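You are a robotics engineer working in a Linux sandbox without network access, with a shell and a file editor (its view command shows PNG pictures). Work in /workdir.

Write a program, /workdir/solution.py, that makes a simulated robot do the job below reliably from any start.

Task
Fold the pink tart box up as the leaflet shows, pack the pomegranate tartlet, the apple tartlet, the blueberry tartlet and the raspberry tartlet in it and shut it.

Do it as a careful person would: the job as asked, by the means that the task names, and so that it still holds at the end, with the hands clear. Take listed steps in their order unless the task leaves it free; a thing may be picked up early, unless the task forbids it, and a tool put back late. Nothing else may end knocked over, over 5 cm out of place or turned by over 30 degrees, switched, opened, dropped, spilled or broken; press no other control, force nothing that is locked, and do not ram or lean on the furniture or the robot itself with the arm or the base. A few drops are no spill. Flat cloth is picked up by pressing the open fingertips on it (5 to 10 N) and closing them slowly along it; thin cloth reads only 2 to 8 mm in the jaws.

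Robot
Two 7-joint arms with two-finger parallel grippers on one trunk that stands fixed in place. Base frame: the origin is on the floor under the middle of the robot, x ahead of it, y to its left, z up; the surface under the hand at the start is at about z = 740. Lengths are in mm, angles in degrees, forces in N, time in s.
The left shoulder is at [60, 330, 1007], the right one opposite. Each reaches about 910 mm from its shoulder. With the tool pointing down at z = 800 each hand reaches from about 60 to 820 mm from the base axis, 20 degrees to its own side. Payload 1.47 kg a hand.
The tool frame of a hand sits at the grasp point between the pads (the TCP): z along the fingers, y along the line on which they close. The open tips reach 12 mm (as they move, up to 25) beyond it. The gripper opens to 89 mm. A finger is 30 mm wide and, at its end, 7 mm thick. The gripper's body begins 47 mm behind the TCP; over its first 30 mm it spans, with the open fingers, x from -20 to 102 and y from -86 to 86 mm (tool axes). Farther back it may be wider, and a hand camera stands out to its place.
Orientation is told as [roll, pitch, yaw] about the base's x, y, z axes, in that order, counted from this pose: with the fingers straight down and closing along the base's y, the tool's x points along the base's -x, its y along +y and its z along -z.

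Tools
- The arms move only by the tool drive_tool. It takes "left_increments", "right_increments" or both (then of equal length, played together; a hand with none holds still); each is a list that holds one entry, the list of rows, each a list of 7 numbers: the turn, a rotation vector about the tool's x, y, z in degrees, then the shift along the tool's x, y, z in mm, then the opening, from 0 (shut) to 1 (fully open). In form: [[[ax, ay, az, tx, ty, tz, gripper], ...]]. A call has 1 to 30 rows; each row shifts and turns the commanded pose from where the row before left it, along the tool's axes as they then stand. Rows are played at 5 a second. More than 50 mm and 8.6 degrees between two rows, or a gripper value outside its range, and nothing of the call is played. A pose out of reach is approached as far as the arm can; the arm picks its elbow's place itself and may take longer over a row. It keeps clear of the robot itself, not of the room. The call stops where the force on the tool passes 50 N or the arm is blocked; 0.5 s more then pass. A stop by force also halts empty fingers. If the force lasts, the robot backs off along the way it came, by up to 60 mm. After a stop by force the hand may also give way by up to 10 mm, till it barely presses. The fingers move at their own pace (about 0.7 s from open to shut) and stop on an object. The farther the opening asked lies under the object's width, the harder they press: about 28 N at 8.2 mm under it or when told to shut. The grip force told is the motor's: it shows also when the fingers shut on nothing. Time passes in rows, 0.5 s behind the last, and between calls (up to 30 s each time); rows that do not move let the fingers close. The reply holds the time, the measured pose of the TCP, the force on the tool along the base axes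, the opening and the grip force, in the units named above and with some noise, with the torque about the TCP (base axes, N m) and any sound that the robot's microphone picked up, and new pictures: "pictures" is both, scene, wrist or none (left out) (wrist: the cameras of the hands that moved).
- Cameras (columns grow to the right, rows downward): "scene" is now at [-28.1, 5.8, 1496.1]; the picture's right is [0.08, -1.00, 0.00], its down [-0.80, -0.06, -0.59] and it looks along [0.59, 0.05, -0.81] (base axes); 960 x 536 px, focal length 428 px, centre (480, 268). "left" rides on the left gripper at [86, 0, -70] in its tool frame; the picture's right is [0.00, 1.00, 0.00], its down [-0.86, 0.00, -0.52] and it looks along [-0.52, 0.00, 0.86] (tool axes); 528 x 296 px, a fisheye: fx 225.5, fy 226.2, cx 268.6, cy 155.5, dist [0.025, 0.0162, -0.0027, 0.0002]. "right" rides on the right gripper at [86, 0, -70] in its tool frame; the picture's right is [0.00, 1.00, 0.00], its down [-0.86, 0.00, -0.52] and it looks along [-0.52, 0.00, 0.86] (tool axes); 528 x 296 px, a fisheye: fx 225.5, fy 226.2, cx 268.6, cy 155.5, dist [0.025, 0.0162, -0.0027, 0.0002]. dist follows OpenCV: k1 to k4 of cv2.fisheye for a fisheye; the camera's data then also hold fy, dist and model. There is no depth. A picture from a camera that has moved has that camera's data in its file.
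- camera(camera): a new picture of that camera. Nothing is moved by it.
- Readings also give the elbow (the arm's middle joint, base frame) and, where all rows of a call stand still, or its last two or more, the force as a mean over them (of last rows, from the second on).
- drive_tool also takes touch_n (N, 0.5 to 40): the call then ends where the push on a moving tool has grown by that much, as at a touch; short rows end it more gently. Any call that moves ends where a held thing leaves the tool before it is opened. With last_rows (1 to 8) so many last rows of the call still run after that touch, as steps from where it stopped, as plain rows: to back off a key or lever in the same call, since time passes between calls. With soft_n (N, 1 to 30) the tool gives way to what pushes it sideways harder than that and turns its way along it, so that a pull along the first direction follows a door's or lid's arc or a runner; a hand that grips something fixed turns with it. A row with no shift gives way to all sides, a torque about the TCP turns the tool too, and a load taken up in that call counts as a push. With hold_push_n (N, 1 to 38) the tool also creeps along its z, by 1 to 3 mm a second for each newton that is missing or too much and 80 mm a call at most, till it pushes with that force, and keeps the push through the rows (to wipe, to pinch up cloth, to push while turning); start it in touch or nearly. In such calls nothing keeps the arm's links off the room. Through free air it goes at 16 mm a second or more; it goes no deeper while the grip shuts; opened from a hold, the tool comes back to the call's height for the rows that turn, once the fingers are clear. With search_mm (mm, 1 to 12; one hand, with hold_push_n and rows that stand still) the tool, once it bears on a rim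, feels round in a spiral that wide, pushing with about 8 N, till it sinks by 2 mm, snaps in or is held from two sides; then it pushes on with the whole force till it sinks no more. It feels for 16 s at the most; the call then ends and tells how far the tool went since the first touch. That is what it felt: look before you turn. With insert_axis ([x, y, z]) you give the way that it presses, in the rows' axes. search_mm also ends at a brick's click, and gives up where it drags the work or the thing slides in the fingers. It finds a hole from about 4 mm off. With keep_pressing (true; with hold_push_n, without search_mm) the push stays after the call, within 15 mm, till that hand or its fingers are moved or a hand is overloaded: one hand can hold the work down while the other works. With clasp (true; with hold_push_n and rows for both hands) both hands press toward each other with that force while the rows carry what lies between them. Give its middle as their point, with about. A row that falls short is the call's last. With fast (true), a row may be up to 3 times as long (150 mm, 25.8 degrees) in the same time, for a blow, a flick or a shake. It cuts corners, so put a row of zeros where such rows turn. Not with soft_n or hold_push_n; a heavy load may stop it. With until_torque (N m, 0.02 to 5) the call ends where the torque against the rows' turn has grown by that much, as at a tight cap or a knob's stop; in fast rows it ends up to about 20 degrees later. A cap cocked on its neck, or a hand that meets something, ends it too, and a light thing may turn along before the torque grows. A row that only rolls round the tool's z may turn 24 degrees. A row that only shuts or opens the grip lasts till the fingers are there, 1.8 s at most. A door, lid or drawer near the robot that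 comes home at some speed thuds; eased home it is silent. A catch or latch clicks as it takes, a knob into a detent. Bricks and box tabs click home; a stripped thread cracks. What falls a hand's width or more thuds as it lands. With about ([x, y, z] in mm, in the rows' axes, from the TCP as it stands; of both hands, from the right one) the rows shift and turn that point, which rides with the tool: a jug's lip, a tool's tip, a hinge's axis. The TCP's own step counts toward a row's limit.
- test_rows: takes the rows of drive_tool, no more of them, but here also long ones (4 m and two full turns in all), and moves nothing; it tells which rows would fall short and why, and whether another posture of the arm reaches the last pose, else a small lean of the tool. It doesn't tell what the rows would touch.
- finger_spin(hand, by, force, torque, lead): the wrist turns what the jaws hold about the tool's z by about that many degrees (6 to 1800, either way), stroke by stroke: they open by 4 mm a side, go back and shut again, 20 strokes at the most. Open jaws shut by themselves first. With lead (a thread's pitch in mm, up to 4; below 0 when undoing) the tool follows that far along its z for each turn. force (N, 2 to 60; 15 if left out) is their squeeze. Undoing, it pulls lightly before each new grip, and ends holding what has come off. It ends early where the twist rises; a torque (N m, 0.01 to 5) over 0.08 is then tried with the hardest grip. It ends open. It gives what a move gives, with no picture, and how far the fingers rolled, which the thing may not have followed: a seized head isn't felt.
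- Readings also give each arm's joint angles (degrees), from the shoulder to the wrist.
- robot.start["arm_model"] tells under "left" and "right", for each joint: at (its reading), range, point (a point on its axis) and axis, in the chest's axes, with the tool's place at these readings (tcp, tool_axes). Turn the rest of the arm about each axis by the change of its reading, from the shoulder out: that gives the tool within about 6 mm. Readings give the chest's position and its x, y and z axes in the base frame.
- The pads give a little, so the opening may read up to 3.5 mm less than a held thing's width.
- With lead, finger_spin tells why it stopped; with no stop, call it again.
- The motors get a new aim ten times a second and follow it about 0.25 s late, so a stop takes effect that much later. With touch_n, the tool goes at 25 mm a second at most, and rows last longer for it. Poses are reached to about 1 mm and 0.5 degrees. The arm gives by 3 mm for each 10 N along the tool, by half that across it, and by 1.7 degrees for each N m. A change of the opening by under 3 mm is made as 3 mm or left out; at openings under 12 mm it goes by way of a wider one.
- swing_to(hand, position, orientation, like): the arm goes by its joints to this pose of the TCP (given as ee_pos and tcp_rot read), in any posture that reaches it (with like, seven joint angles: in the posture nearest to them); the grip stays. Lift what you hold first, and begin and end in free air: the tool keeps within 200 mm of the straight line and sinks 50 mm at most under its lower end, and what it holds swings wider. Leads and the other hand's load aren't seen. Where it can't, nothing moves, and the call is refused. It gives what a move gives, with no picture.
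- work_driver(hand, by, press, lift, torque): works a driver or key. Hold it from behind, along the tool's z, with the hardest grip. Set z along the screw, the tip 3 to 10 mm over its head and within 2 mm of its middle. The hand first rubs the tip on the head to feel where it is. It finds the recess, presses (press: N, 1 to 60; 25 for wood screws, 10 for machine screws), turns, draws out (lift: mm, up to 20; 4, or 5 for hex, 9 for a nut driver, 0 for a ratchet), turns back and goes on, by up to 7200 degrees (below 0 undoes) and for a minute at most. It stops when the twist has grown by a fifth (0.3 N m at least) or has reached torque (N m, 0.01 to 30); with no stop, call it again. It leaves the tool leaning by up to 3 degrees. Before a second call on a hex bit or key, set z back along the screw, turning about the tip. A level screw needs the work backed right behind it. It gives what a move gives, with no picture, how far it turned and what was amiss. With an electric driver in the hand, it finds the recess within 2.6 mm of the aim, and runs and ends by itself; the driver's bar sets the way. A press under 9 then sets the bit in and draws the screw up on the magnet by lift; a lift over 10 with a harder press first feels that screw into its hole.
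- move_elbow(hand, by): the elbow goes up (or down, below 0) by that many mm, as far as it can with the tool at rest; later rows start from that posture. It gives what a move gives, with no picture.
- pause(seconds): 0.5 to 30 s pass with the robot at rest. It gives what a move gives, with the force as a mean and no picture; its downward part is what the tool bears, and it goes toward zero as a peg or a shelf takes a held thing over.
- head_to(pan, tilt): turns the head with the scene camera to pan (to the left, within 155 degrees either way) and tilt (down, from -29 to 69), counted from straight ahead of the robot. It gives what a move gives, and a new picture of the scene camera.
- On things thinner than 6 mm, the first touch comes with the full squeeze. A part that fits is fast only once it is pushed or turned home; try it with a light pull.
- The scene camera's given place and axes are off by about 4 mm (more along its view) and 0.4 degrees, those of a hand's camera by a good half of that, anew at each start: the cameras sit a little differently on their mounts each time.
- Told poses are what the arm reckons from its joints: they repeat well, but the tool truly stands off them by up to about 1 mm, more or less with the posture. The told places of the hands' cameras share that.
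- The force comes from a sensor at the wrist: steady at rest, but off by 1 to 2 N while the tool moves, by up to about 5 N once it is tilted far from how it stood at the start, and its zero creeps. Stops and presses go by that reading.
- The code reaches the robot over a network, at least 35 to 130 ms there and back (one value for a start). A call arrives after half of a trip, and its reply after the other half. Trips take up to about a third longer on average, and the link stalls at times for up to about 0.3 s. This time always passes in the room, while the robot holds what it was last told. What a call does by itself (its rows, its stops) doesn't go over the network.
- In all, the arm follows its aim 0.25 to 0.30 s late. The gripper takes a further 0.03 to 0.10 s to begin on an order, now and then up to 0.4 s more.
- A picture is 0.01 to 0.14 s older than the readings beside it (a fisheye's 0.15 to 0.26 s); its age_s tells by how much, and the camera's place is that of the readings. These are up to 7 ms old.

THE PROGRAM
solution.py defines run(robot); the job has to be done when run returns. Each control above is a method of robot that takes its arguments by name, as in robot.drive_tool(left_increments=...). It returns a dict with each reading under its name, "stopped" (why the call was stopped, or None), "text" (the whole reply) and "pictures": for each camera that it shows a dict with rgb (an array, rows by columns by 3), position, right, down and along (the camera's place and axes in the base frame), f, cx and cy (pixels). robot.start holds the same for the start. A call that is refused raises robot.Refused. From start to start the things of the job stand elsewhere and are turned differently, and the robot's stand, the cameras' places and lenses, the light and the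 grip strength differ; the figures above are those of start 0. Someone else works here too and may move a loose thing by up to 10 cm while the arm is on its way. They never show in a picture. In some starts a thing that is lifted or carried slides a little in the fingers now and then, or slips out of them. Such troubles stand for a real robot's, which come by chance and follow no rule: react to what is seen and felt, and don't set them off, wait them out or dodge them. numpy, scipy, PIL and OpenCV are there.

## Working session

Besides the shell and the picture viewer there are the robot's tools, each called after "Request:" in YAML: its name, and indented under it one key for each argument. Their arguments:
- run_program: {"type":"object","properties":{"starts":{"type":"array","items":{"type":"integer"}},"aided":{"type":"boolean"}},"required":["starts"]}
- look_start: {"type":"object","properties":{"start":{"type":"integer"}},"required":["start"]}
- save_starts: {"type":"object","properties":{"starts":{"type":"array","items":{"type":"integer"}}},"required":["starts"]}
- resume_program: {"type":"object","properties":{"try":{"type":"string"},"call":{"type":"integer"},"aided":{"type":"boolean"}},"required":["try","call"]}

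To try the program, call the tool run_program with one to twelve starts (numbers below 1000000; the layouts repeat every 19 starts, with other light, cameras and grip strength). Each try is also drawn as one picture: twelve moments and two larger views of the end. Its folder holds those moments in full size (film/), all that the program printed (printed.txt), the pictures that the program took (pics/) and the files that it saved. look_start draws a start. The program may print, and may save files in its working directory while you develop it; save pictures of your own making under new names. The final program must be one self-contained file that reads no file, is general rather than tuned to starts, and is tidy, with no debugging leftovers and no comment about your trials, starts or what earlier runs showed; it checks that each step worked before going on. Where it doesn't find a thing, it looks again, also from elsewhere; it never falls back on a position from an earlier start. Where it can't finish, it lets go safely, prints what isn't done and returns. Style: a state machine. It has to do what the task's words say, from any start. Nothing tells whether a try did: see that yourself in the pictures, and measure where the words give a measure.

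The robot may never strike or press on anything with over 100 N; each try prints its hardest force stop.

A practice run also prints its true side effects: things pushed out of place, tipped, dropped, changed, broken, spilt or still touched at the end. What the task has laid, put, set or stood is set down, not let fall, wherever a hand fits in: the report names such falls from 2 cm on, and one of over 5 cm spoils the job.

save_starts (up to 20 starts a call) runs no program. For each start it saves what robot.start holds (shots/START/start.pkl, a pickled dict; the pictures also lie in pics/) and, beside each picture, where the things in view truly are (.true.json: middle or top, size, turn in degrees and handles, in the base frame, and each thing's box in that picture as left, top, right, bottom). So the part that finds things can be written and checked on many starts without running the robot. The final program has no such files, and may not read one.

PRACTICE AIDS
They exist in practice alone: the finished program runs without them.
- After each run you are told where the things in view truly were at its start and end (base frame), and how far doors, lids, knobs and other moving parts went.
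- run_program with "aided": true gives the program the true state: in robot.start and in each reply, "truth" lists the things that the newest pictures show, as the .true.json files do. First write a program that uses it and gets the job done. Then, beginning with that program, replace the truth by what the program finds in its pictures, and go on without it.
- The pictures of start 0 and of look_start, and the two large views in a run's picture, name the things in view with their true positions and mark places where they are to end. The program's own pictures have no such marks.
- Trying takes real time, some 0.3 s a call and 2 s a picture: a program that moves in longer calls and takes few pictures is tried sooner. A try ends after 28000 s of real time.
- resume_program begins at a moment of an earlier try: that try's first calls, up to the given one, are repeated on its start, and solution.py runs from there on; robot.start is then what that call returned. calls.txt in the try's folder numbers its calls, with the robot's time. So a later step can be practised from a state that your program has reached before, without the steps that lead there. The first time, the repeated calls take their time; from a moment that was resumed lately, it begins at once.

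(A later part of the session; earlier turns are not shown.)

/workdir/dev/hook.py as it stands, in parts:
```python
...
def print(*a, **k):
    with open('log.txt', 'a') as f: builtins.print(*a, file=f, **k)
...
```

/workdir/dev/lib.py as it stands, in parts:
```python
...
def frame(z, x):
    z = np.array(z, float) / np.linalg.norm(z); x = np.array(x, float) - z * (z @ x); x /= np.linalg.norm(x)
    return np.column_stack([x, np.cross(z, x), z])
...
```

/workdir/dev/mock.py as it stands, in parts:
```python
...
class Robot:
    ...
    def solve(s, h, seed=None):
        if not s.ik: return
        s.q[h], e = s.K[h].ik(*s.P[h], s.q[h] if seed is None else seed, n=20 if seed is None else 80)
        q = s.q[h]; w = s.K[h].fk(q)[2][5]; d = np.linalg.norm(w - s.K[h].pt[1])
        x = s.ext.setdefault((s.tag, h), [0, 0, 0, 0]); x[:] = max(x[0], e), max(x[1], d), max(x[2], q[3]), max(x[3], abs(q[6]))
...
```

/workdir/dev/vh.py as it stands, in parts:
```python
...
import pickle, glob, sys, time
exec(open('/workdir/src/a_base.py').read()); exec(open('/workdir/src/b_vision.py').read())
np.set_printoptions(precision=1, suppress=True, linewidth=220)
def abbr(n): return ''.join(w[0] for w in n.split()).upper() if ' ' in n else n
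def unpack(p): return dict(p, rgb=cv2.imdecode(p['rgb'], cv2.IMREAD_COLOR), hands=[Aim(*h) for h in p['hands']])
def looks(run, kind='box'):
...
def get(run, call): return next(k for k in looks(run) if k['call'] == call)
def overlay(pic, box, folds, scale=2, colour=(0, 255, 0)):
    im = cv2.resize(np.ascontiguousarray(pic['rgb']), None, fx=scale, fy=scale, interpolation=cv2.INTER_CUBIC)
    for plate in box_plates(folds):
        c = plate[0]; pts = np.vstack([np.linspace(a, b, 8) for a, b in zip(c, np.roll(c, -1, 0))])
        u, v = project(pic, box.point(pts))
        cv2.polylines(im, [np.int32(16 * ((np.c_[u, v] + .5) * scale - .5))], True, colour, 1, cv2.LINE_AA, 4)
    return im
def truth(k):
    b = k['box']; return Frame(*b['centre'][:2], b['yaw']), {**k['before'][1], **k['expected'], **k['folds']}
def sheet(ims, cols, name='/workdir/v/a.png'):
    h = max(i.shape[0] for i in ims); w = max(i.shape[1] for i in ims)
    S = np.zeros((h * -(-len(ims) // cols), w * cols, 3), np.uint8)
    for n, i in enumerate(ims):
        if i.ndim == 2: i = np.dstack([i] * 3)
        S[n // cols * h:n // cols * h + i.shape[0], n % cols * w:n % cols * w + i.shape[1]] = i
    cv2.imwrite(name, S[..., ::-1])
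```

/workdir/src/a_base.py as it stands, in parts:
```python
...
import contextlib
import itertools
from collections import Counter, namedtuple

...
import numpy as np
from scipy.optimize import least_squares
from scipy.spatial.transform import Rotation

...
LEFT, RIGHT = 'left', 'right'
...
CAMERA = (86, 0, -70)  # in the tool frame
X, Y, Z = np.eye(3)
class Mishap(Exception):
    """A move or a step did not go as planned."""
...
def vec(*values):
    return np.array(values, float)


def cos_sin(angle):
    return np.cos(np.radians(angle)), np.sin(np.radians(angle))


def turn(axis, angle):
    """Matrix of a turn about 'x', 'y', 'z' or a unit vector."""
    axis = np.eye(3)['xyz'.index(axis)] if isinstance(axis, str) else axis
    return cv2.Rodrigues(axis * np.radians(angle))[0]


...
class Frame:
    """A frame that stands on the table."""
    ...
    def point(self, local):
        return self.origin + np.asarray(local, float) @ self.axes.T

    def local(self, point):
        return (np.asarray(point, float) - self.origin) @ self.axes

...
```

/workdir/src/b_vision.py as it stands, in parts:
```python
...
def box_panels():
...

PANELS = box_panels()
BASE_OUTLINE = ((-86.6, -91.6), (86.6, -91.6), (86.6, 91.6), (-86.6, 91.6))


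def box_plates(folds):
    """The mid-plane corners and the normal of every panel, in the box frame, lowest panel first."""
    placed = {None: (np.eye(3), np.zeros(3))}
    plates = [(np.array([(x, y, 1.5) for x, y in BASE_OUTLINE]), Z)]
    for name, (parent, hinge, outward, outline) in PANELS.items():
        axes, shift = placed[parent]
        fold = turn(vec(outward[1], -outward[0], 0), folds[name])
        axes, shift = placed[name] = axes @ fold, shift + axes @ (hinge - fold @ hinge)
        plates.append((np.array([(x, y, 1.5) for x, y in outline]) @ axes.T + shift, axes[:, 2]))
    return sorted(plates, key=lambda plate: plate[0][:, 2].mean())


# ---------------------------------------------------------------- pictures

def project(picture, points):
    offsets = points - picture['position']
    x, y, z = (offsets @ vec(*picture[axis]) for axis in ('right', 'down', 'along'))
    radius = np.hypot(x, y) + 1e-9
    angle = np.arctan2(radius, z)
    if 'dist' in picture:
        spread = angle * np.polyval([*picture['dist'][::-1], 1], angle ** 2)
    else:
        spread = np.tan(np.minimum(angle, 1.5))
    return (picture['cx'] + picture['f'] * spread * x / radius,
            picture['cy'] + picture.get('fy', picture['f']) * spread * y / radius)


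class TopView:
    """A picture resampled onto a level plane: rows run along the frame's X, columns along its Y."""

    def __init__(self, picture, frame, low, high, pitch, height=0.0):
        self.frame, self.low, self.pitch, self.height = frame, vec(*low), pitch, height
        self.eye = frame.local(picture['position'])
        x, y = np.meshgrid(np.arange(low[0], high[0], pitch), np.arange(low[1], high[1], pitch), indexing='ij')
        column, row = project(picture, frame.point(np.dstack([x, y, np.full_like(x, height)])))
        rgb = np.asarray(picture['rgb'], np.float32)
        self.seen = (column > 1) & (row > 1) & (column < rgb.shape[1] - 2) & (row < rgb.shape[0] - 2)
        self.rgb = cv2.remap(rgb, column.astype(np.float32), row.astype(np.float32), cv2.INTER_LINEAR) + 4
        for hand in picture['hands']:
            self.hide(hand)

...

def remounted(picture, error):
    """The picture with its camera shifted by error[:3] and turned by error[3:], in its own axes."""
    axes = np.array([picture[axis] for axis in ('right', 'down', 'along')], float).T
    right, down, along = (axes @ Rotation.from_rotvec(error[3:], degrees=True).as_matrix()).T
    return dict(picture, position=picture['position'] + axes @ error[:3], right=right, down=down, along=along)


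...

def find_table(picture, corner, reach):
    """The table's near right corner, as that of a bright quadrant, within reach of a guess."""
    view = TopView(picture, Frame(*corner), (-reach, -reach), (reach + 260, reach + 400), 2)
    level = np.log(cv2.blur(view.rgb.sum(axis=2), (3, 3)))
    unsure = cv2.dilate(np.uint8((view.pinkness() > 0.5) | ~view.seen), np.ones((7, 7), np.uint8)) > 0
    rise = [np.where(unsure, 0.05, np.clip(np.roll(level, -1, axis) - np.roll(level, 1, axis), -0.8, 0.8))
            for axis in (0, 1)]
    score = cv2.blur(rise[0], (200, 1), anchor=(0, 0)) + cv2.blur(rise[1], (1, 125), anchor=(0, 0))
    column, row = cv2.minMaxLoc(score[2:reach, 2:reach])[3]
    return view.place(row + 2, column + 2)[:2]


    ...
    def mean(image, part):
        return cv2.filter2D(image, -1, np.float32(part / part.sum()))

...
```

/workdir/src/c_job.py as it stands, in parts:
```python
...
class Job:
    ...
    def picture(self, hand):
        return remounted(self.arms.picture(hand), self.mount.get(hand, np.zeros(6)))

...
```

View /workdir/v/a.png

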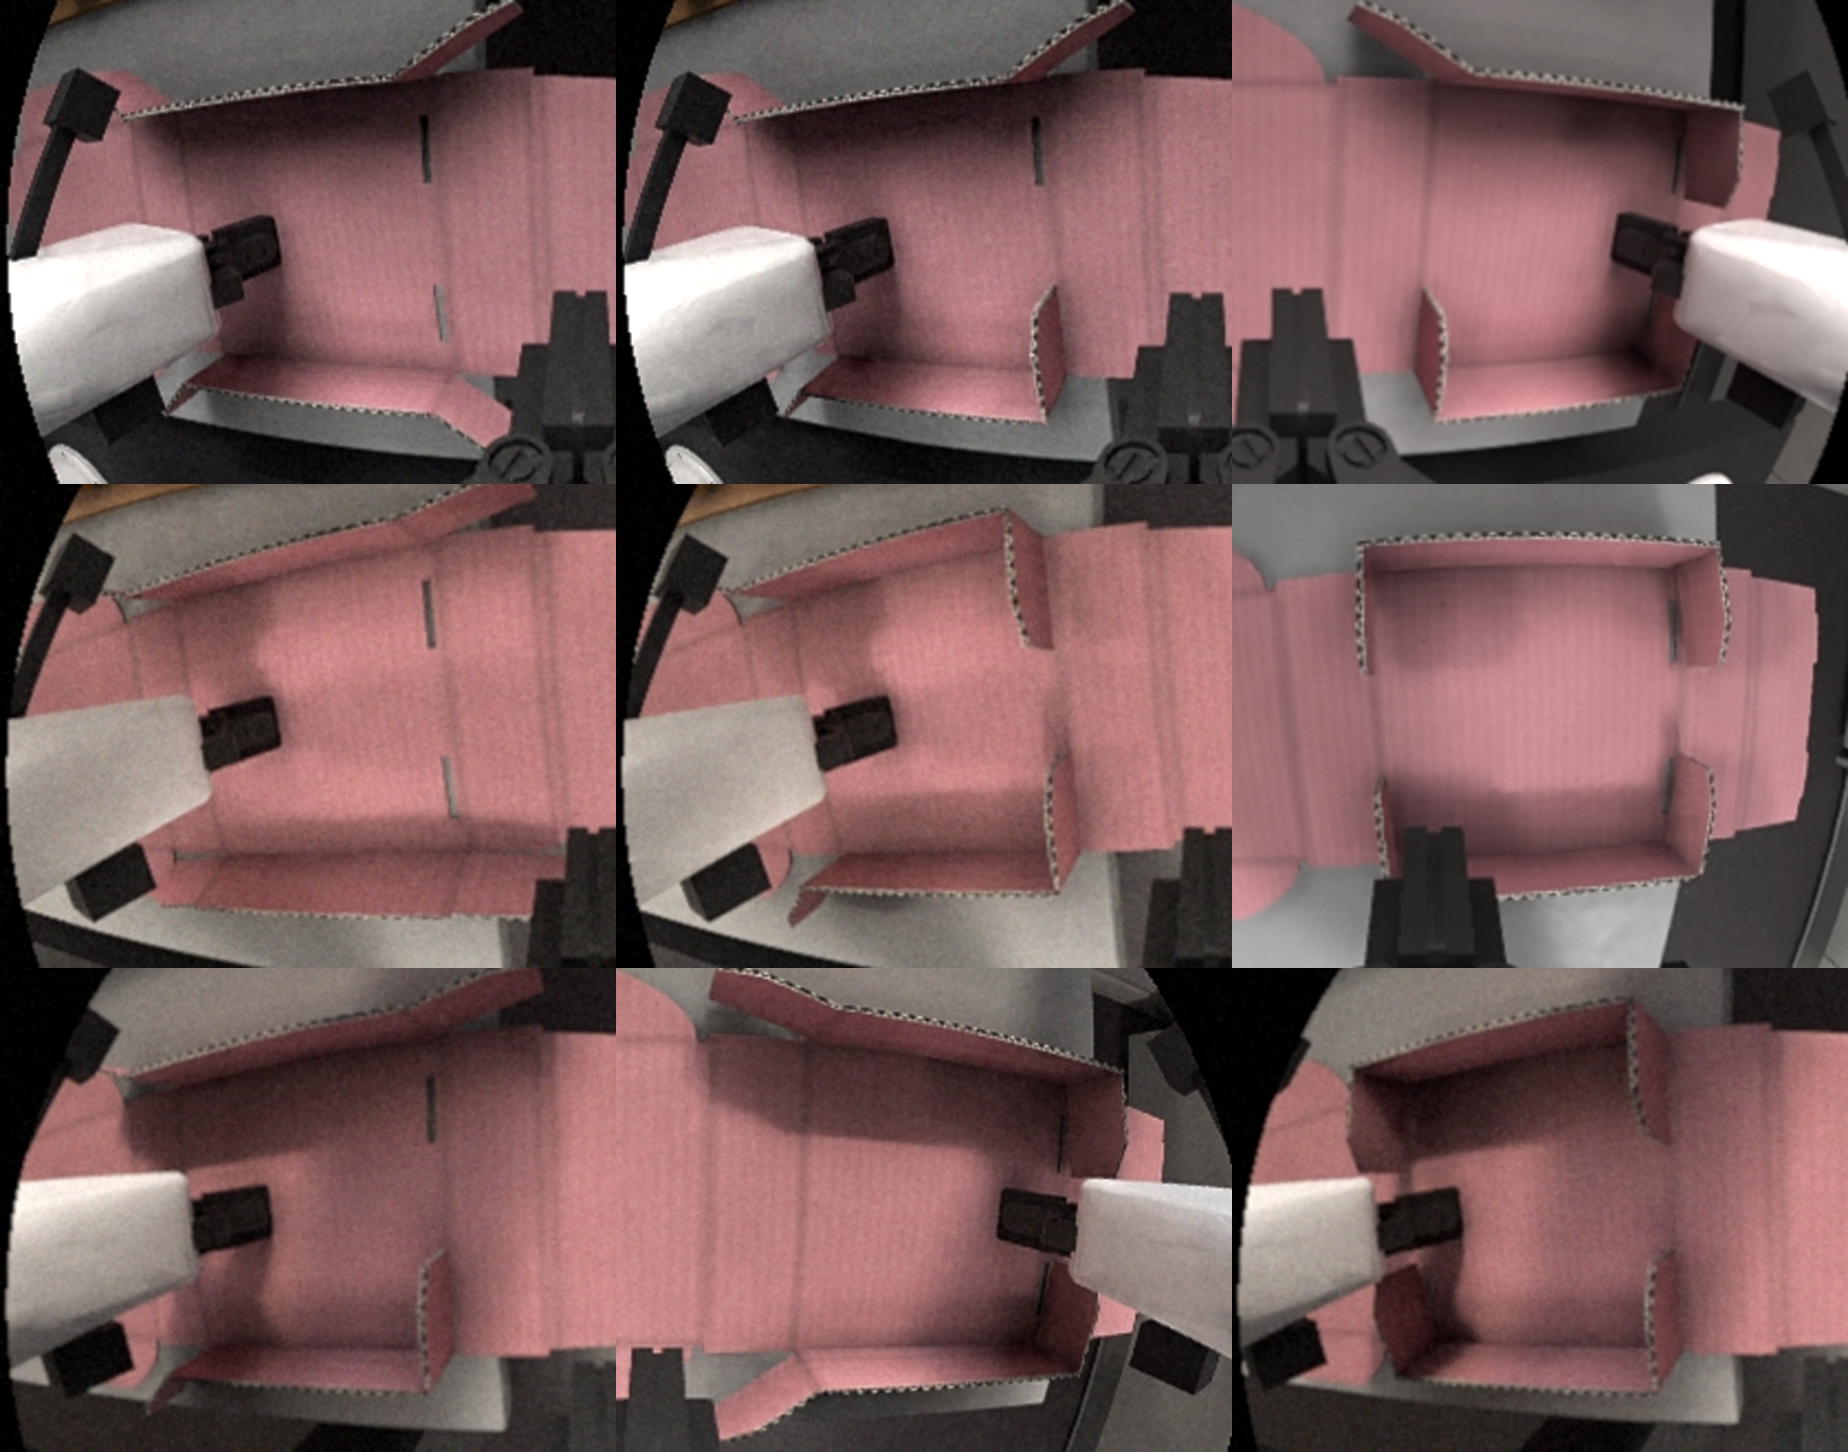

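```bash
cd /workdir; cp src/b_vision.py dev/b_vision_old.py; python3 - <<'E'
s = open('src/b_vision.py').read()
a = s.index('def box_plates(folds):'); b = s.index('def remounted(')
new = '''def box_plates(folds):
    """The name, mid-plane corners and normal of every panel, in the box frame, lowest panel first."""
    placed = {None: (np.eye(3), np.zeros(3))}
    plates = [('base', BASE_RIM, Z)]
    for name, (parent, hinge, outward, _) in PANELS.items():
        axes, shift = placed[parent]
        fold = turn(vec(outward[1], -outward[0], 0), folds[name])
        axes, shift = placed[name] = axes @ fold, shift + axes @ (hinge - fold @ hinge)
        plates.append((name, RIMS[name] @ axes.T + shift, axes[:, 2]))
    return sorted(plates, key=lambda plate: plate[1][:, 2].mean())


# ---------------------------------------------------------------- pictures

def project(picture, points):
    """The column and the row at which points appear."""
    offsets = points - picture['position']
    x, y, z = (offsets @ vec(*picture[axis]) for axis in ('right', 'down', 'along'))
    radius = np.hypot(x, y) + 1e-9
    angle = np.minimum(np.arctan2(radius, z), 1.5)
    spread = angle * np.polyval([*picture['dist'][::-1], 1], angle ** 2) if 'dist' in picture else np.tan(angle)
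    return np.stack([picture['cx'] + picture['f'] * spread * x / radius,
                     picture['cy'] + picture.get('fy', picture['f']) * spread * y / radius], axis=-1)


def unhidden(picture):
    """The pixels that the lens lights and no gripper covers; a gripper is taken as a string of balls."""
    rows, columns = np.indices(picture['rgb'].shape[:2])
    seen = np.uint8(np.hypot(columns - picture['cx'], rows - picture['cy']) < 1.13 * picture['f'] if 'dist' in picture
                    else rows >= 0)
    ring = np.array([(*cos_sin(angle), 0) for angle in range(0, 360, 30)])
    for hand in picture['hands']:
        fingers = [((0, s * hand.opening / 2, z), r) for s in (-1, 1) for z, r in ((12, 20), (-8, 23), (-28, 28))]
        for offset, radius in fingers + [((0, 0, z), 54) for z in range(-70, -330, -30)] + [(CAMERA, 35)]:
            centre = hand.position + hand.axes @ offset
            ray = centre - picture['position']
            if ray @ picture['along'] > radius:
                rim = centre + radius * ring @ np.linalg.svd(ray[None])[2][[1, 2, 0]]
                cv2.fillConvexPoly(seen, np.int32(np.round(project(picture, rim))), 0)
    return seen


def pinkness(picture):
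    """The share of each pixel that a face of the card covers, whatever the light."""
    red, green, blue = cv2.split(np.float32(picture['rgb']) + 2)
    tint, light = red + 0.8 * blue - 1.8 * green, red + green + blue
    hue = cv2.blur(tint / light, (3, 3))
    card = (hue > 0.08) & (red > 1.2 * green) & (red < 2.6 * green)
    level = np.median(hue[card]) if card.any() else 1.0
    core = cv2.erode(np.float32(card & (hue > 0.65 * level)), np.ones((3, 3)))
    weight = cv2.GaussianBlur(core, (0, 0), 1.5) + 1e-3
    nearby = (cv2.GaussianBlur(core * tint, (0, 0), 1.5) + 1e-3 * 255) / weight
    return np.clip(np.where(core > 0, 1.3 * tint / light / level, 1.1 * tint / nearby - 0.05), 0, 1)


def draw_box(picture, box, folds):
    """The pinkness that is expected of the box. The cut edges of standing panels are not pink."""
    rows, columns = picture['rgb'].shape[:2]
    canvas, eye = np.zeros((2 * rows, 2 * columns), np.uint8), box.local(picture['position'])
    plates = box_plates(folds)
    halves = [normal * 1.5 * np.sign((eye - rim[0]) @ normal) for _, rim, normal in plates]
    points = np.vstack([rim + s * half for (_, rim, _), half in zip(plates, halves) for s in (1, -1)])
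    pixels, first = np.int32(32 * project(picture, box.point(points)) + 8), 0
    for name, rim, normal in plates:
        face, rear = pixels[first:first + 2 * len(rim)].reshape(2, -1, 2)
        first += 2 * len(rim)
        if abs(normal[2]) < 0.95:
            shade = 255 * (name in ('front', 'top', 'back', 'lid'))
            for strip in np.stack([face, rear, np.roll(rear, 1, axis=0), np.roll(face, 1, axis=0)], axis=1):
                cv2.fillConvexPoly(canvas, strip, shade, cv2.LINE_8, 4)
        cv2.fillPoly(canvas, [face], 255, cv2.LINE_8, 4)
    return np.float32(cv2.resize(canvas, (columns, rows), interpolation=cv2.INTER_AREA)) / 255


class TopView:
    """A picture resampled onto a level plane: rows run along the frame's X, columns along its Y."""

    def __init__(self, picture, frame, low, high, pitch, height=0.0):
        self.frame, self.low, self.pitch, self.height = frame, vec(*low), pitch, height
        x, y = np.meshgrid(np.arange(low[0], high[0], pitch), np.arange(low[1], high[1], pitch), indexing='ij')
        self.pixels = np.float32(project(picture, frame.point(np.dstack([x, y, np.full_like(x, height)]))))
        self.seen = self.resample(unhidden(picture)) > 0.99
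        self.rgb = self.resample(picture['rgb']) + 4

    def resample(self, image):
        return cv2.remap(np.float32(image), self.pixels, None, cv2.INTER_LINEAR)

    def place(self, row, column):
        return self.frame.point((*(self.low + self.pitch * vec(row, column)), self.height))


# ---------------------------------------------------------------- finding things

Fit = namedtuple('Fit', 'box folds mismatch')


def search_box(picture, guess, folds, reach, turns):
    """The likeliest place of the box within reach of the guess, to a few millimetres."""
    view = TopView(picture, guess, (-240 - reach, -280 - reach), (240 + reach, 440 + reach), 4)
    pink = np.float32(view.seen * (view.resample(pinkness(picture)) - 0.4))
    margin, best = int(reach / 4), (-np.inf,)
    for yaw in guess.yaw + np.arange(-turns, turns + 1, 2.5):
        shape = view.resample(draw_box(picture, Frame(*guess.origin[:2], yaw), folds))[margin:-margin, margin:-margin]
        _, score, _, (column, row) = cv2.minMaxLoc(cv2.matchTemplate(pink, shape, cv2.TM_CCORR))
        best = max(best, (score / (shape.sum() + 1), row, column, yaw))
    _, row, column, yaw = best
    return Frame(*guess.point((4 * (row - margin), 4 * (column - margin), 0))[:2], yaw)


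def descend(residual, values, probes, rounds):
    """Gauss-Newton steps, with slopes taken over the probes' lengths."""
    current = residual(values)
    for _ in range(rounds):
        slopes = np.array([residual(values + probe) - residual(values - probe) for probe in np.diag(probes) / 2])
        step = -probes * np.linalg.solve(slopes @ slopes.T, slopes @ current)
        trials = [(residual(values + size * step), size) for size in (0, 0.5, 1, 2, 4)]
        current, size = min(trials, key=lambda trial: trial[0] @ trial[0])
        values = values + size * step
        if np.abs(size * step / probes).max() < 0.15:
            break
    return values


def fit_box(picture, guess, folds, free=()):
    """Moves the box and its free folds till its drawing matches the picture."""
    pink, seen, names = pinkness(picture), unhidden(picture), list(folds)
    start = vec(*guess.origin[:2], guess.yaw, *folds.values())
    doubt = vec(15, 15, 5, *[20 if name in free else 2 for name in names])
    near = cv2.dilate(draw_box(picture, guess, folds), np.ones((61, 61))) * seen > 0

    def drawing(values):
        return draw_box(picture, Frame(*values[:3]), dict(zip(names, values[3:])))

    def residual(values, blur=1.0):
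        difference = cv2.GaussianBlur((drawing(values) - pink) * seen, (0, 0), blur)
        return np.r_[difference[near] / 2.5, (values - start) / doubt]

    values, probes = start, vec(1.5, 1.5, 0.6, *[3] * len(names))
    for blur, span in ((3.0, 60), (1.5, 30), (1.0, 0)):
        for name in free if span else ():
            trials = [values + size * (np.arange(len(values)) == 3 + names.index(name)) for size in range(-span, span + 1, span // 15)]
            values = min(trials, key=lambda trial: np.square(residual(trial, blur)).sum())
        values = descend(lambda trial: residual(trial, blur), values, probes * blur, 4)
    drawn = drawing(values) * seen
    mismatch = np.square(drawn - pink * seen)[near].sum() / (drawn.sum() + 1) + (drawn.sum() < 4000)
    return Fit(Frame(*values[:3]), {**folds, **{name: values[3 + names.index(name)] for name in free}}, mismatch)


'''
s = s[:a] + new + s[b:]
s = s.replace('''PANELS = box_panels()
BASE_OUTLINE = ((-86.6, -91.6), (86.6, -91.6), (86.6, 91.6), (-86.6, 91.6))
''', '''def rim_points(outline):
    """An outline with points added along its long edges, which a fisheye bends."""
    corners = np.array([(x, y, 1.5) for x, y in outline])
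    return np.vstack([np.linspace(a, b, int(np.linalg.norm(b - a) / 32) + 1, endpoint=False)
                      for a, b in zip(corners, np.roll(corners, -1, axis=0))])


PANELS = box_panels()
RIMS = {name: rim_points(panel.outline) for name, panel in PANELS.items()}
BASE_RIM = rim_points(((-86.6, -91.6), (86.6, -91.6), (86.6, 91.6), (-86.6, 91.6)))
''')
open('src/b_vision.py','w').write(s)
h = open('dev/vh.py').read()
h = h.replace("c = plate[0]; pts = np.vstack([np.linspace(a, b, 8) for a, b in zip(c, np.roll(c, -1, 0))])\n        u, v = project(pic, box.point(pts))", "u, v = project(pic, box.point(plate[1])).T")
open('dev/vh.py','w').write(h)
E
cat > /tmp/t.py <<'E'
exec(open('/workdir/dev/vh.py').read())
ims=[]
for r, c in (('24',43), ('24',134), ('26',99), ('24',299)):
    k = get('029_start'+r, c); p = unpack(k['picture']); box, folds = truth(k)
    if c == 299: folds.update(back=31, lid=5)
    t=time.time(); pk = pinkness(p); t1=time.time(); d = draw_box(p, box, folds); t2=time.time(); s = unhidden(p); print(t1-t, t2-t1, time.time()-t2)
    im = np.uint8(255*np.dstack([pk, d, np.where(s, d, .5)])); ims.append(cv2.resize(im, None, fx=1.8, fy=1.8))
sheet(ims, 2)
E
python3 /tmp/t.py
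```

```text
0.005438327789306641 0.0013992786407470703 0.0028553009033203125
0.0029838085174560547 0.0011892318725585938 0.0023376941680908203
0.002504587173461914 0.001001596450805664 0.00247955322265625
0.002179384231567383 0.0012106895446777344 0.0018165111541748047
```

View /workdir/v/a.png

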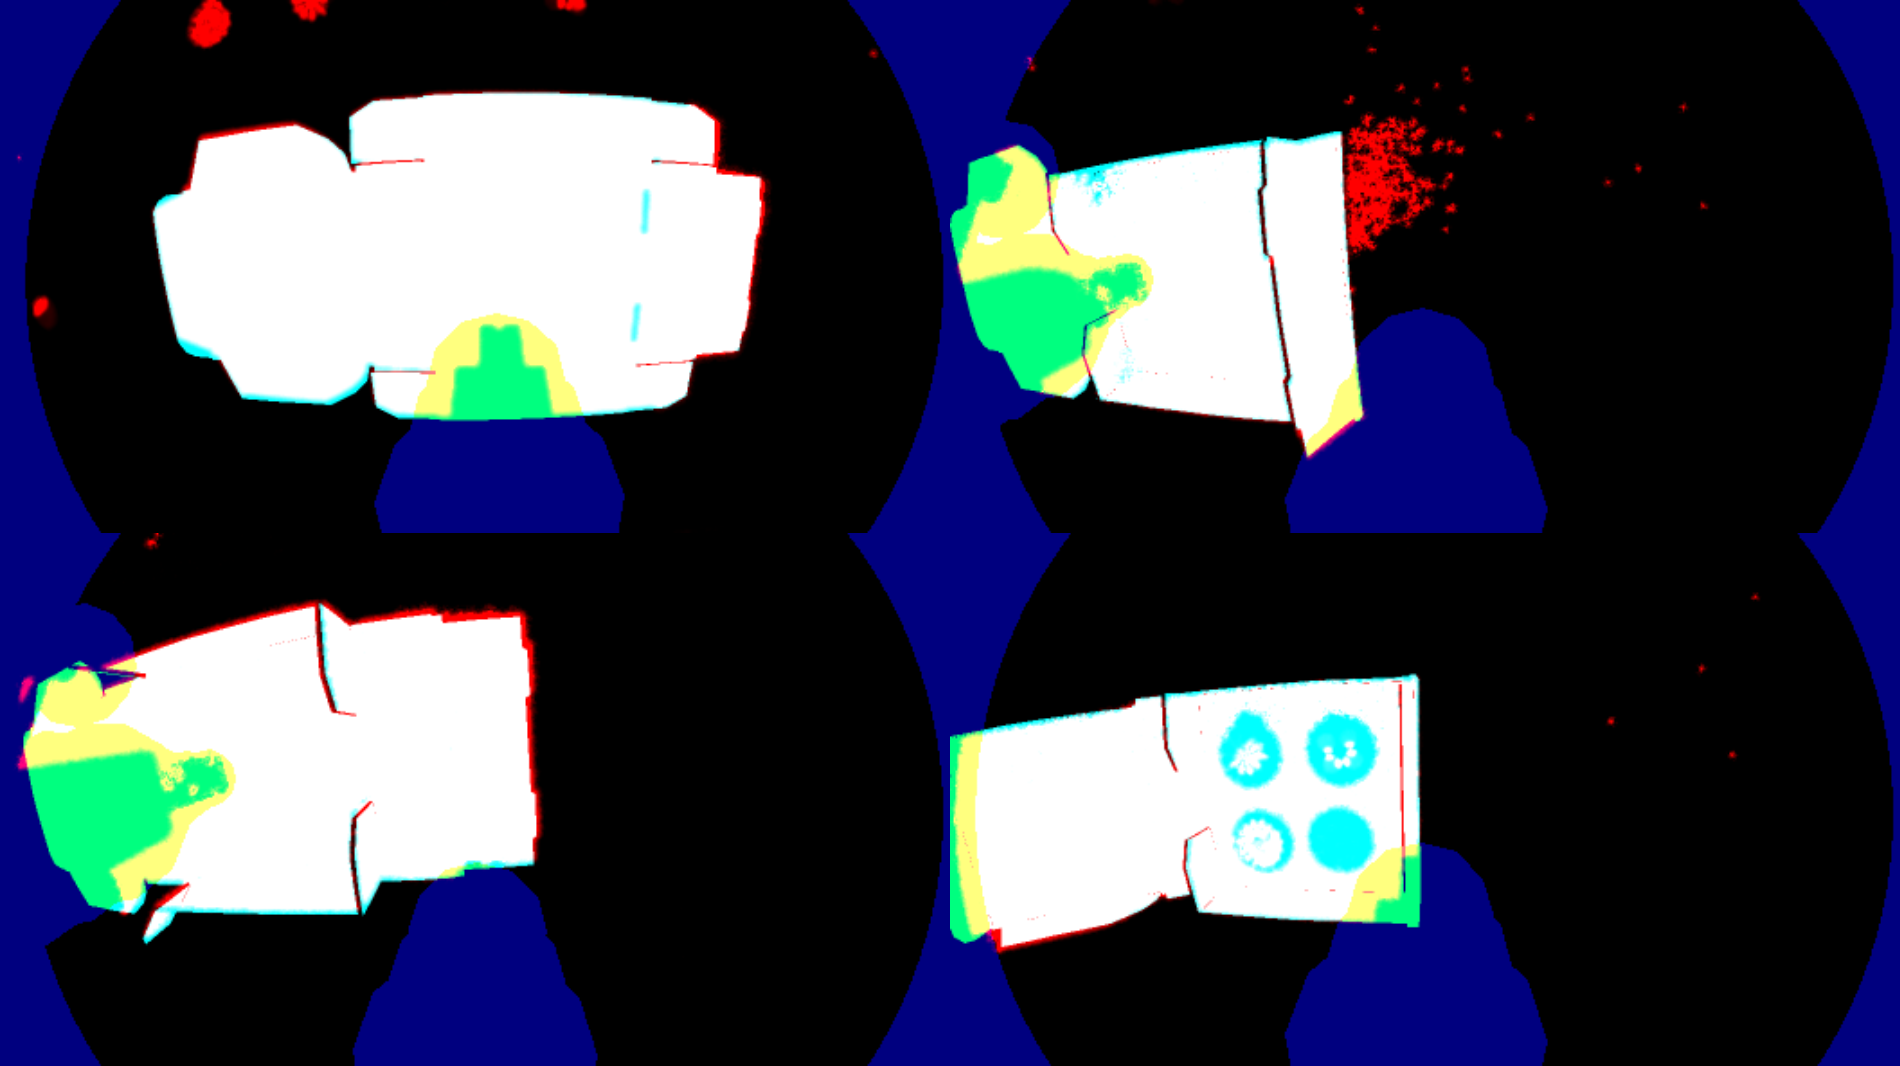

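```bash
cd /workdir; python3 - <<'E'
s = open('src/b_vision.py').read()
a = s.index('def pinkness(picture):'); b = s.index('def draw_box(')
s = s[:a] + '''def pinkness(picture):
    """The share of each pixel that a face of the card covers, whatever the light."""
    rgb = np.float32(picture['rgb']) + 2
    plain = rgb[(rgb.sum(axis=2) > 100) & (rgb.max(axis=2) < 1.25 * rgb.min(axis=2))]
    cast = np.median(plain / plain[:, 1:2], axis=0) if len(plain) else np.ones(3, np.float32)
    red, green, blue = cv2.split(rgb / cast)
    tint, light = red + 0.8 * blue - 1.8 * green, red + green + blue
    hue = cv2.blur(tint / (light + 25), (3, 3))
    card = (hue > 0.07) & (red > 1.2 * green) & (red < 2.6 * green)
    level = np.median(hue[card]) if card.any() else 1.0
    core = cv2.erode(np.float32(card & (hue > 0.65 * level)), np.ones((3, 3)))
    weight = cv2.GaussianBlur(core, (0, 0), 1.5) + 1e-3
    nearby = (cv2.GaussianBlur(core * tint, (0, 0), 1.5) + 1e-3 * 255) / weight
    return np.clip(np.where(core > 0, 1.3 * tint / light / level, 1.1 * tint / nearby - 0.05), 0, 1)


''' + s[b:]
a = s.index('def descend('); b = s.index('def find_table(')
s = s[:a] + '''class Match:
    """Compares drawings of the box with a picture, in the part of it round a first drawing."""

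    def __init__(self, picture, box, folds):
        self.seen = unhidden(picture)
        self.pink = pinkness(picture) * self.seen
        self.near = cv2.dilate(draw_box(picture, box, folds), np.ones((61, 61))) * self.seen > 0

    def residual(self, drawing, blur):
        return cv2.GaussianBlur(drawing * self.seen - self.pink, (0, 0), blur)[self.near] / 2.5

    def mismatch(self, drawing):
        """The area that does not match, as a share of the drawing; 1 if too little of it is in sight."""
        area = drawing[self.near].sum()
        return np.square(drawing - self.pink)[self.near].sum() / area if area > 4000 else 1.0


def descend(residual, values, blur, probes):
    """Gauss-Newton steps, with the slopes taken over the probes' lengths."""
    probes, current = probes * blur, residual(values, blur)
    for _ in range(5):
        slopes = np.array([residual(values + half, blur) - residual(values - half, blur) for half in np.diag(probes) / 2])
        step = -probes * np.linalg.solve(slopes @ slopes.T, slopes @ current)
        trials = [(residual(values + size * step, blur), size) for size in (0, 0.5, 1, 2, 4)]
        current, size = min(trials, key=lambda trial: trial[0] @ trial[0])
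        values = values + size * step
        if np.abs(size * step / probes).max() < 0.1:
            break
    return values


def fit_box(picture, guess, folds, free=()):
    """Moves the box and its free folds till its drawing matches the picture. Other folds give a little."""
    match, names = Match(picture, guess, folds), list(folds)
    start = vec(*guess.origin[:2], guess.yaw, *folds.values())
    doubt = vec(15, 15, 5, *[20 if name in free else 2 for name in names])

    def drawing(values):
        return draw_box(picture, Frame(*values[:3]), dict(zip(names, values[3:])))

    def residual(values, blur):
        return np.r_[match.residual(drawing(values), blur), (values - start) / doubt]

    values, probes = start, vec(1.5, 1.5, 0.6, *[3] * len(names))
    for blur, span in ((3.0, 60), (1.5, 30)):
        for name in free:
            bend = np.eye(len(values))[3 + names.index(name)]
            trials = [values + angle * bend for angle in np.linspace(-span, span, 31)]
            values = min(trials, key=lambda trial: np.square(residual(trial, 1.5)).sum())
        values = descend(residual, values, blur, probes)
    values = descend(residual, values, 0.8, probes)
    fitted = {name: values[3 + names.index(name)] for name in free}
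    return Fit(Frame(*values[:3]), {**folds, **fitted}, match.mismatch(drawing(values)))


def find_box(picture, last, folds, free):
    """Fits the box where it was last, and also elsewhere if a search suggests that it has been moved."""
    found = search_box(picture, last, folds, 140, 35)
    moved = np.linalg.norm(found.origin - last.origin) > 12 or abs(found.yaw - last.yaw) > 4
    fits = [fit_box(picture, guess, folds, free) for guess in [last] + [found] * int(moved)]
    return min(fits, key=lambda fit: fit.mismatch)


def remounted(picture, error):
    """The picture with its camera shifted by error[:3] and turned by error[3:], in its own axes."""
    axes = np.array([picture[axis] for axis in ('right', 'down', 'along')], float).T
    right, down, along = (axes @ Rotation.from_rotvec(error[3:], degrees=True).as_matrix()).T
    return dict(picture, position=picture['position'] + axes @ error[:3], right=right, down=down, along=along)


def mount_error(pictures, box):
    """How a hand's camera sits off its told place, from pictures of the flat blank with the hand turned."""
    flat = dict.fromkeys(PANELS, 0.0)
    matches = [Match(picture, box, flat) for picture in pictures]

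    def drawings(values):
        return [draw_box(remounted(picture, values[:6]), Frame(*values[6:]), flat) for picture in pictures]

    def residual(values, blur):
        parts = [match.residual(drawing, blur) for match, drawing in zip(matches, drawings(values))]
        return np.concatenate(parts + [values[:3] / 2.5, values[3:6] / 0.25])

    values = np.r_[np.zeros(6), box.origin[:2], box.yaw]
    for blur in (4.0, 2.0, 1.0):
        values = descend(residual, values, blur, vec(1.5, 1.5, 3, 0.3, 0.3, 0.5, 1.5, 1.5, 0.5))
    if np.linalg.norm(values[:3]) > 12 or max(map(Match.mismatch, matches, drawings(values))) > 0.05:
        raise Mishap('the blank did not lie still between two pictures')
    return values[:6]


''' + s[b:]
s = s.replace("unsure = cv2.dilate(np.uint8((view.pinkness() > 0.5) | ~view.seen)", "unsure = cv2.dilate(np.uint8((view.resample(pinkness(picture)) > 0.5) | ~view.seen)")
open('src/b_vision.py','w').write(s)
a = open('src/a_base.py').read().replace('import itertools\n', '').replace('from scipy.optimize import least_squares\n', '')
open('src/a_base.py','w').write(a)
E
cat >> dev/vh.py <<'E'
import re
def hand_of(p): return (LEFT, RIGHT)[int(np.argmin([np.linalg.norm(h.position - p['position']) for h in p['hands']]))]
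def unmount(p, e):
    A = np.array([p[a] for a in ('right', 'down', 'along')], float).T @ Rotation.from_rotvec(e[3:], degrees=True).as_matrix().T
    return dict(p, position=p['position'] - A @ e[:3], right=A[:, 0], down=A[:, 1], along=A[:, 2])
def recalibrated(run, kind='box', verbose=True):
    """looks of one run, with the mount estimated anew by the present code"""
    old = [np.array(eval(m)) for m in re.findall(r'mount (\[.*\])', open(f'/workdir/runs/{run}/log.txt').read())]
    M, out = {}, []
    for k, o in zip(looks(run, 'mount')[-2:], old[-2:]):
        P = [unpack(p) for p in k['pictures']]; n = mount_error(P, Frame(*k['before'])); M[hand_of(P[0])] = o, n
        if verbose: print(run, hand_of(P[0]), 'old', o.tolist(), 'new', np.round(n, 2).tolist())
    for k in looks(run, kind)[2 if kind == 'box' else 0:]:
        p = unpack(k['picture']); o, n = M[hand_of(p)]; k['p'] = remounted(unmount(p, o), n); out.append(k)
    return out
def evaluate(run, sel=slice(None), quiet=False):
    E = []
    for k in recalibrated(run)[sel]:
        if not k['box']: continue
        ex = {n: v for n, v in k['expected'].items() if not ('back ear' in n and hand_of(k['p']) == RIGHT)}
        if len(ex) > 8: ex = {}
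        f = find_box(k['p'], Frame(*k['before'][0]), {**k['before'][1], **k['expected']}, list(ex))
        e = np.r_[f.box.origin[:2] - k['box']['centre'][:2], f.box.yaw - k['box']['yaw']]; E.append(e)
        s = ' '.join(f"{abbr(n)}={f.folds[n]:.0f}" + (f"/{k['folds'][n]:.0f}" if n in k['folds'] else '') for n in ex)
        bad = np.abs(e).max() > 2.5 or any(abs(f.folds[n] - k['folds'][n]) > 4 for n in ex if n in k['folds']) or f.mismatch > 0.06
        if bad or not quiet: print(k['call'], hand_of(k['p'])[0], e, f'{f.mismatch:.3f}', s)
    E = np.array(E); print(run, 'mean', E.mean(0), 'sd', E.std(0), 'max', np.abs(E).max(0))
E
cat > /tmp/t.py <<'E'
exec(open('/workdir/dev/vh.py').read())
t=time.time(); evaluate(sys.argv[1], quiet=len(sys.argv)>2); print(time.time()-t)
E
export OMP_NUM_THREADS=1; python3 /tmp/t.py 029_start24 > /tmp/o1 & python3 /tmp/t.py 029_start26 q > /tmp/o2; wait; cat /tmp/o1 /tmp/o2
```

```text
029_start24 right old [3.92, 4.79, 4.17, 0.44, -0.01, -0.02] new [3.27, 1.6, 4.1, -0.08, 0.08, -0.01]
029_start24 left old [-2.86, 3.64, -1.49, 0.77, -0.12, -0.05] new [-2.63, -0.09, -1.6, 0.1, -0.2, -0.05]
24 l [-0.7  1.  -0.4] 0.010 
34 l [-0.3 -0.2 -0.1] 0.011 
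43 l [ 0.3 -0.4 -0.5] 0.011 
45 l [ 0.2  0.3 -0.5] 0.010 
50 r [ 0.6 -3.5 -0.1] 0.016 
63 l [ 0.4 -0.  -0.2] 0.010 
68 r [ 0.6 -3.1  0. ] 0.015 
81 r [-0.2 -3.   0.2] 0.015 NS=42/42 FS=47/43
86 r [-2.  -3.3  0.7] 0.021 FS=93/92 FFE=-31/-32
91 r [ 0.1 -2.2  0.6] 0.022 NS=94/94 NFE=-41/-38
95 r [ 0.7 -2.   0.5] 0.022 NFE=91/89 NS=89/89
99 r [ 1.6 -2.1  0.3] 0.017 FFE=89/86 FS=90/86
104 r [ 0.5 -0.1  0.6] 0.014 
109 l [0.4 1.9 0.5] 0.009 
113 l [1.4 0.9 0.6] 0.010 NBE=89/88 NS=89/88
117 l [0.3 0.9 0.3] 0.010 FBE=90/88 FS=88/87
121 l [0.9 0.4 0.3] 0.013 
126 r [ 0.8 -1.4  0.4] 0.012 
130 r [ 0.2 -1.6 -0.1] 0.013 NS=92/92 FS=94/92
134 r [ 0.1  0.6 -0.2] 0.042 front=47/48 top=50/52 inner=21/17
155 r [ 0.3 -0.8  0.1] 0.012 front=89/89
165 l [0.1 5.6 0.5] 0.019 back=33 lid=-1
168 l [-0.6  2.5 -0.1] 0.014 back=4/5 lid=-4
184 l [-1.2  1.5 -0.7] 0.015 flap=65/63 back=5/9 lid=5/-1
203 l [-1.   1.4  0.2] 0.015 FW=91/91 back=3/10 lid=6/-1
222 l [-0.4  0.8  0.3] 0.016 NW=85/92 back=3/8 lid=2/-1
232 l [-0.3  1.3 -0.4] 0.018 back=31 lid=9
299 r [1.  0.7 0.3] 0.113 
311 r [0.6 0.6 0.6] 0.099 
313 r [-2.3 81.2  0.9] 0.138 
328 r [ 0.  -0.1  0.2] 0.017 lid=99/92
029_start24 mean [0.1 2.5 0.1] sd [ 0.8 14.5  0.4] max [ 2.3 81.2  0.9]
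21.609651803970337
029_start26 right old [1.27, -2.77, -0.13, -0.06, -0.15, -0.04] new [1.23, -1.1, 0.58, -0.0, -0.17, -0.08]
029_start26 left old [0.46, -2.28, -2.29, -0.21, -0.15, -0.06] new [-0.32, 0.49, -1.23, -0.05, -0.08, -0.03]
50 r [ 1.  -3.2 -0.2] 0.010 
63 r [ 1.3 -2.9 -0.2] 0.011 NS=43/43 FS=45/42
68 r [ 0.9 -2.8  0.1] 0.013 FS=89/88 FFE=-15/-16
78 r [3.6 0.1 0.1] 0.029 
86 r [ 2.9 -4.1 -0.1] 0.012 
91 r [ 2.7 -3.9 -0.3] 0.019 NS=94/95 NFE=-49/-42
95 r [ 3.2 -2.9 -0.4] 0.015 NFE=89/86 NS=88/90
99 r [ 2.9 -2.8 -0.4] 0.014 FFE=91/88 FS=86/84
113 l [ 2.7  0.7 -0. ] 0.011 NBE=90/88 NS=90/90
117 l [ 2.6  0.4 -0. ] 0.011 FBE=91/87 FS=85/83
127 r [ 1.9 -3.2 -0.4] 0.013 
131 r [ 2.  -3.2 -0.4] 0.013 NS=92/92 FS=90/89
135 r [ 0.9  1.5 -0.2] 0.016 front=45/49 top=48/53 inner=26/14
156 r [ 1.5 -3.2 -0.5] 0.015 
029_start26 mean [ 1.5 -1.  -0.1] sd [1.  1.7 0.3] max [3.6 4.1 0.7]
16.893167972564697
```

```bash
cd /workdir; cat > /tmp/t.py <<'E'
exec(open('/workdir/dev/vh.py').read())
flat = dict.fromkeys(PANELS, 0.0); S = W = G = 0
for k in looks('029', 'mount'):
    P = [unpack(p) for p in k['pictures']]; e = mount_error(P, Frame(*k['before']))
    for p in P:
        p = remounted(p, e); box = fit_box(p, Frame(*k['before']), flat).box
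        print(k['run'], np.r_[box.origin[:2] - k['box']['centre'][:2], box.yaw - k['box']['yaw']], end=' ')
        v = TopView(p, box, (-150, -215), (150, 375), 0.33, height=3)
        w = v.seen * 1.0; S = S + v.resample(pinkness(p)) * w; W = W + w; G = G + v.rgb / np.median(v.rgb[300:600, 500:1400, 0]) * w[..., None]
    print()
im = np.uint8(np.clip(G / W[..., None] * 220, 0, 255)); pk = S / W
im[(pk > .42) & (pk < .58)] = (0, 0, 255)
for n, pan in PANELS.items():
    cv2.polylines(im, [np.int32(16 * (np.array(pan.outline) - (-150, -215))[:, ::-1] / .33)], True, (0, 255, 0), 1, cv2.LINE_AA, 4)
sheet([im], 1)
E
python3 /tmp/t.py | sed 's/029_start//g'
```

```text
19 [ 0.3  0.1 -0.1] 19 [ 0.4 -0.6 -0.4] 19 [-0.   0.3 -0.2] 
19 [0.6 0.7 0.1] 19 [ 0.3  0.3 -0.2] 19 [0.1 1.1 0.1] 
24 [-0.2  0.7 -0.2] 24 [-0.4  0.7 -0.3] 24 [-0.3  0.8 -0.2] 
24 [-0.5  0.9 -0.4] 24 [-0.4  1.3 -0.6] 24 [-0.4  1.5 -0.5] 
26 [ 1.3 -0.3 -0. ] 26 [ 1.1 -0.1 -0.5] 26 [ 1.3  0.5 -0.1] 
26 [ 1.7  0.6 -0. ] 26 [ 1.  -0.2 -0.5] 26 [ 1.2  0.3 -0.1] 
```

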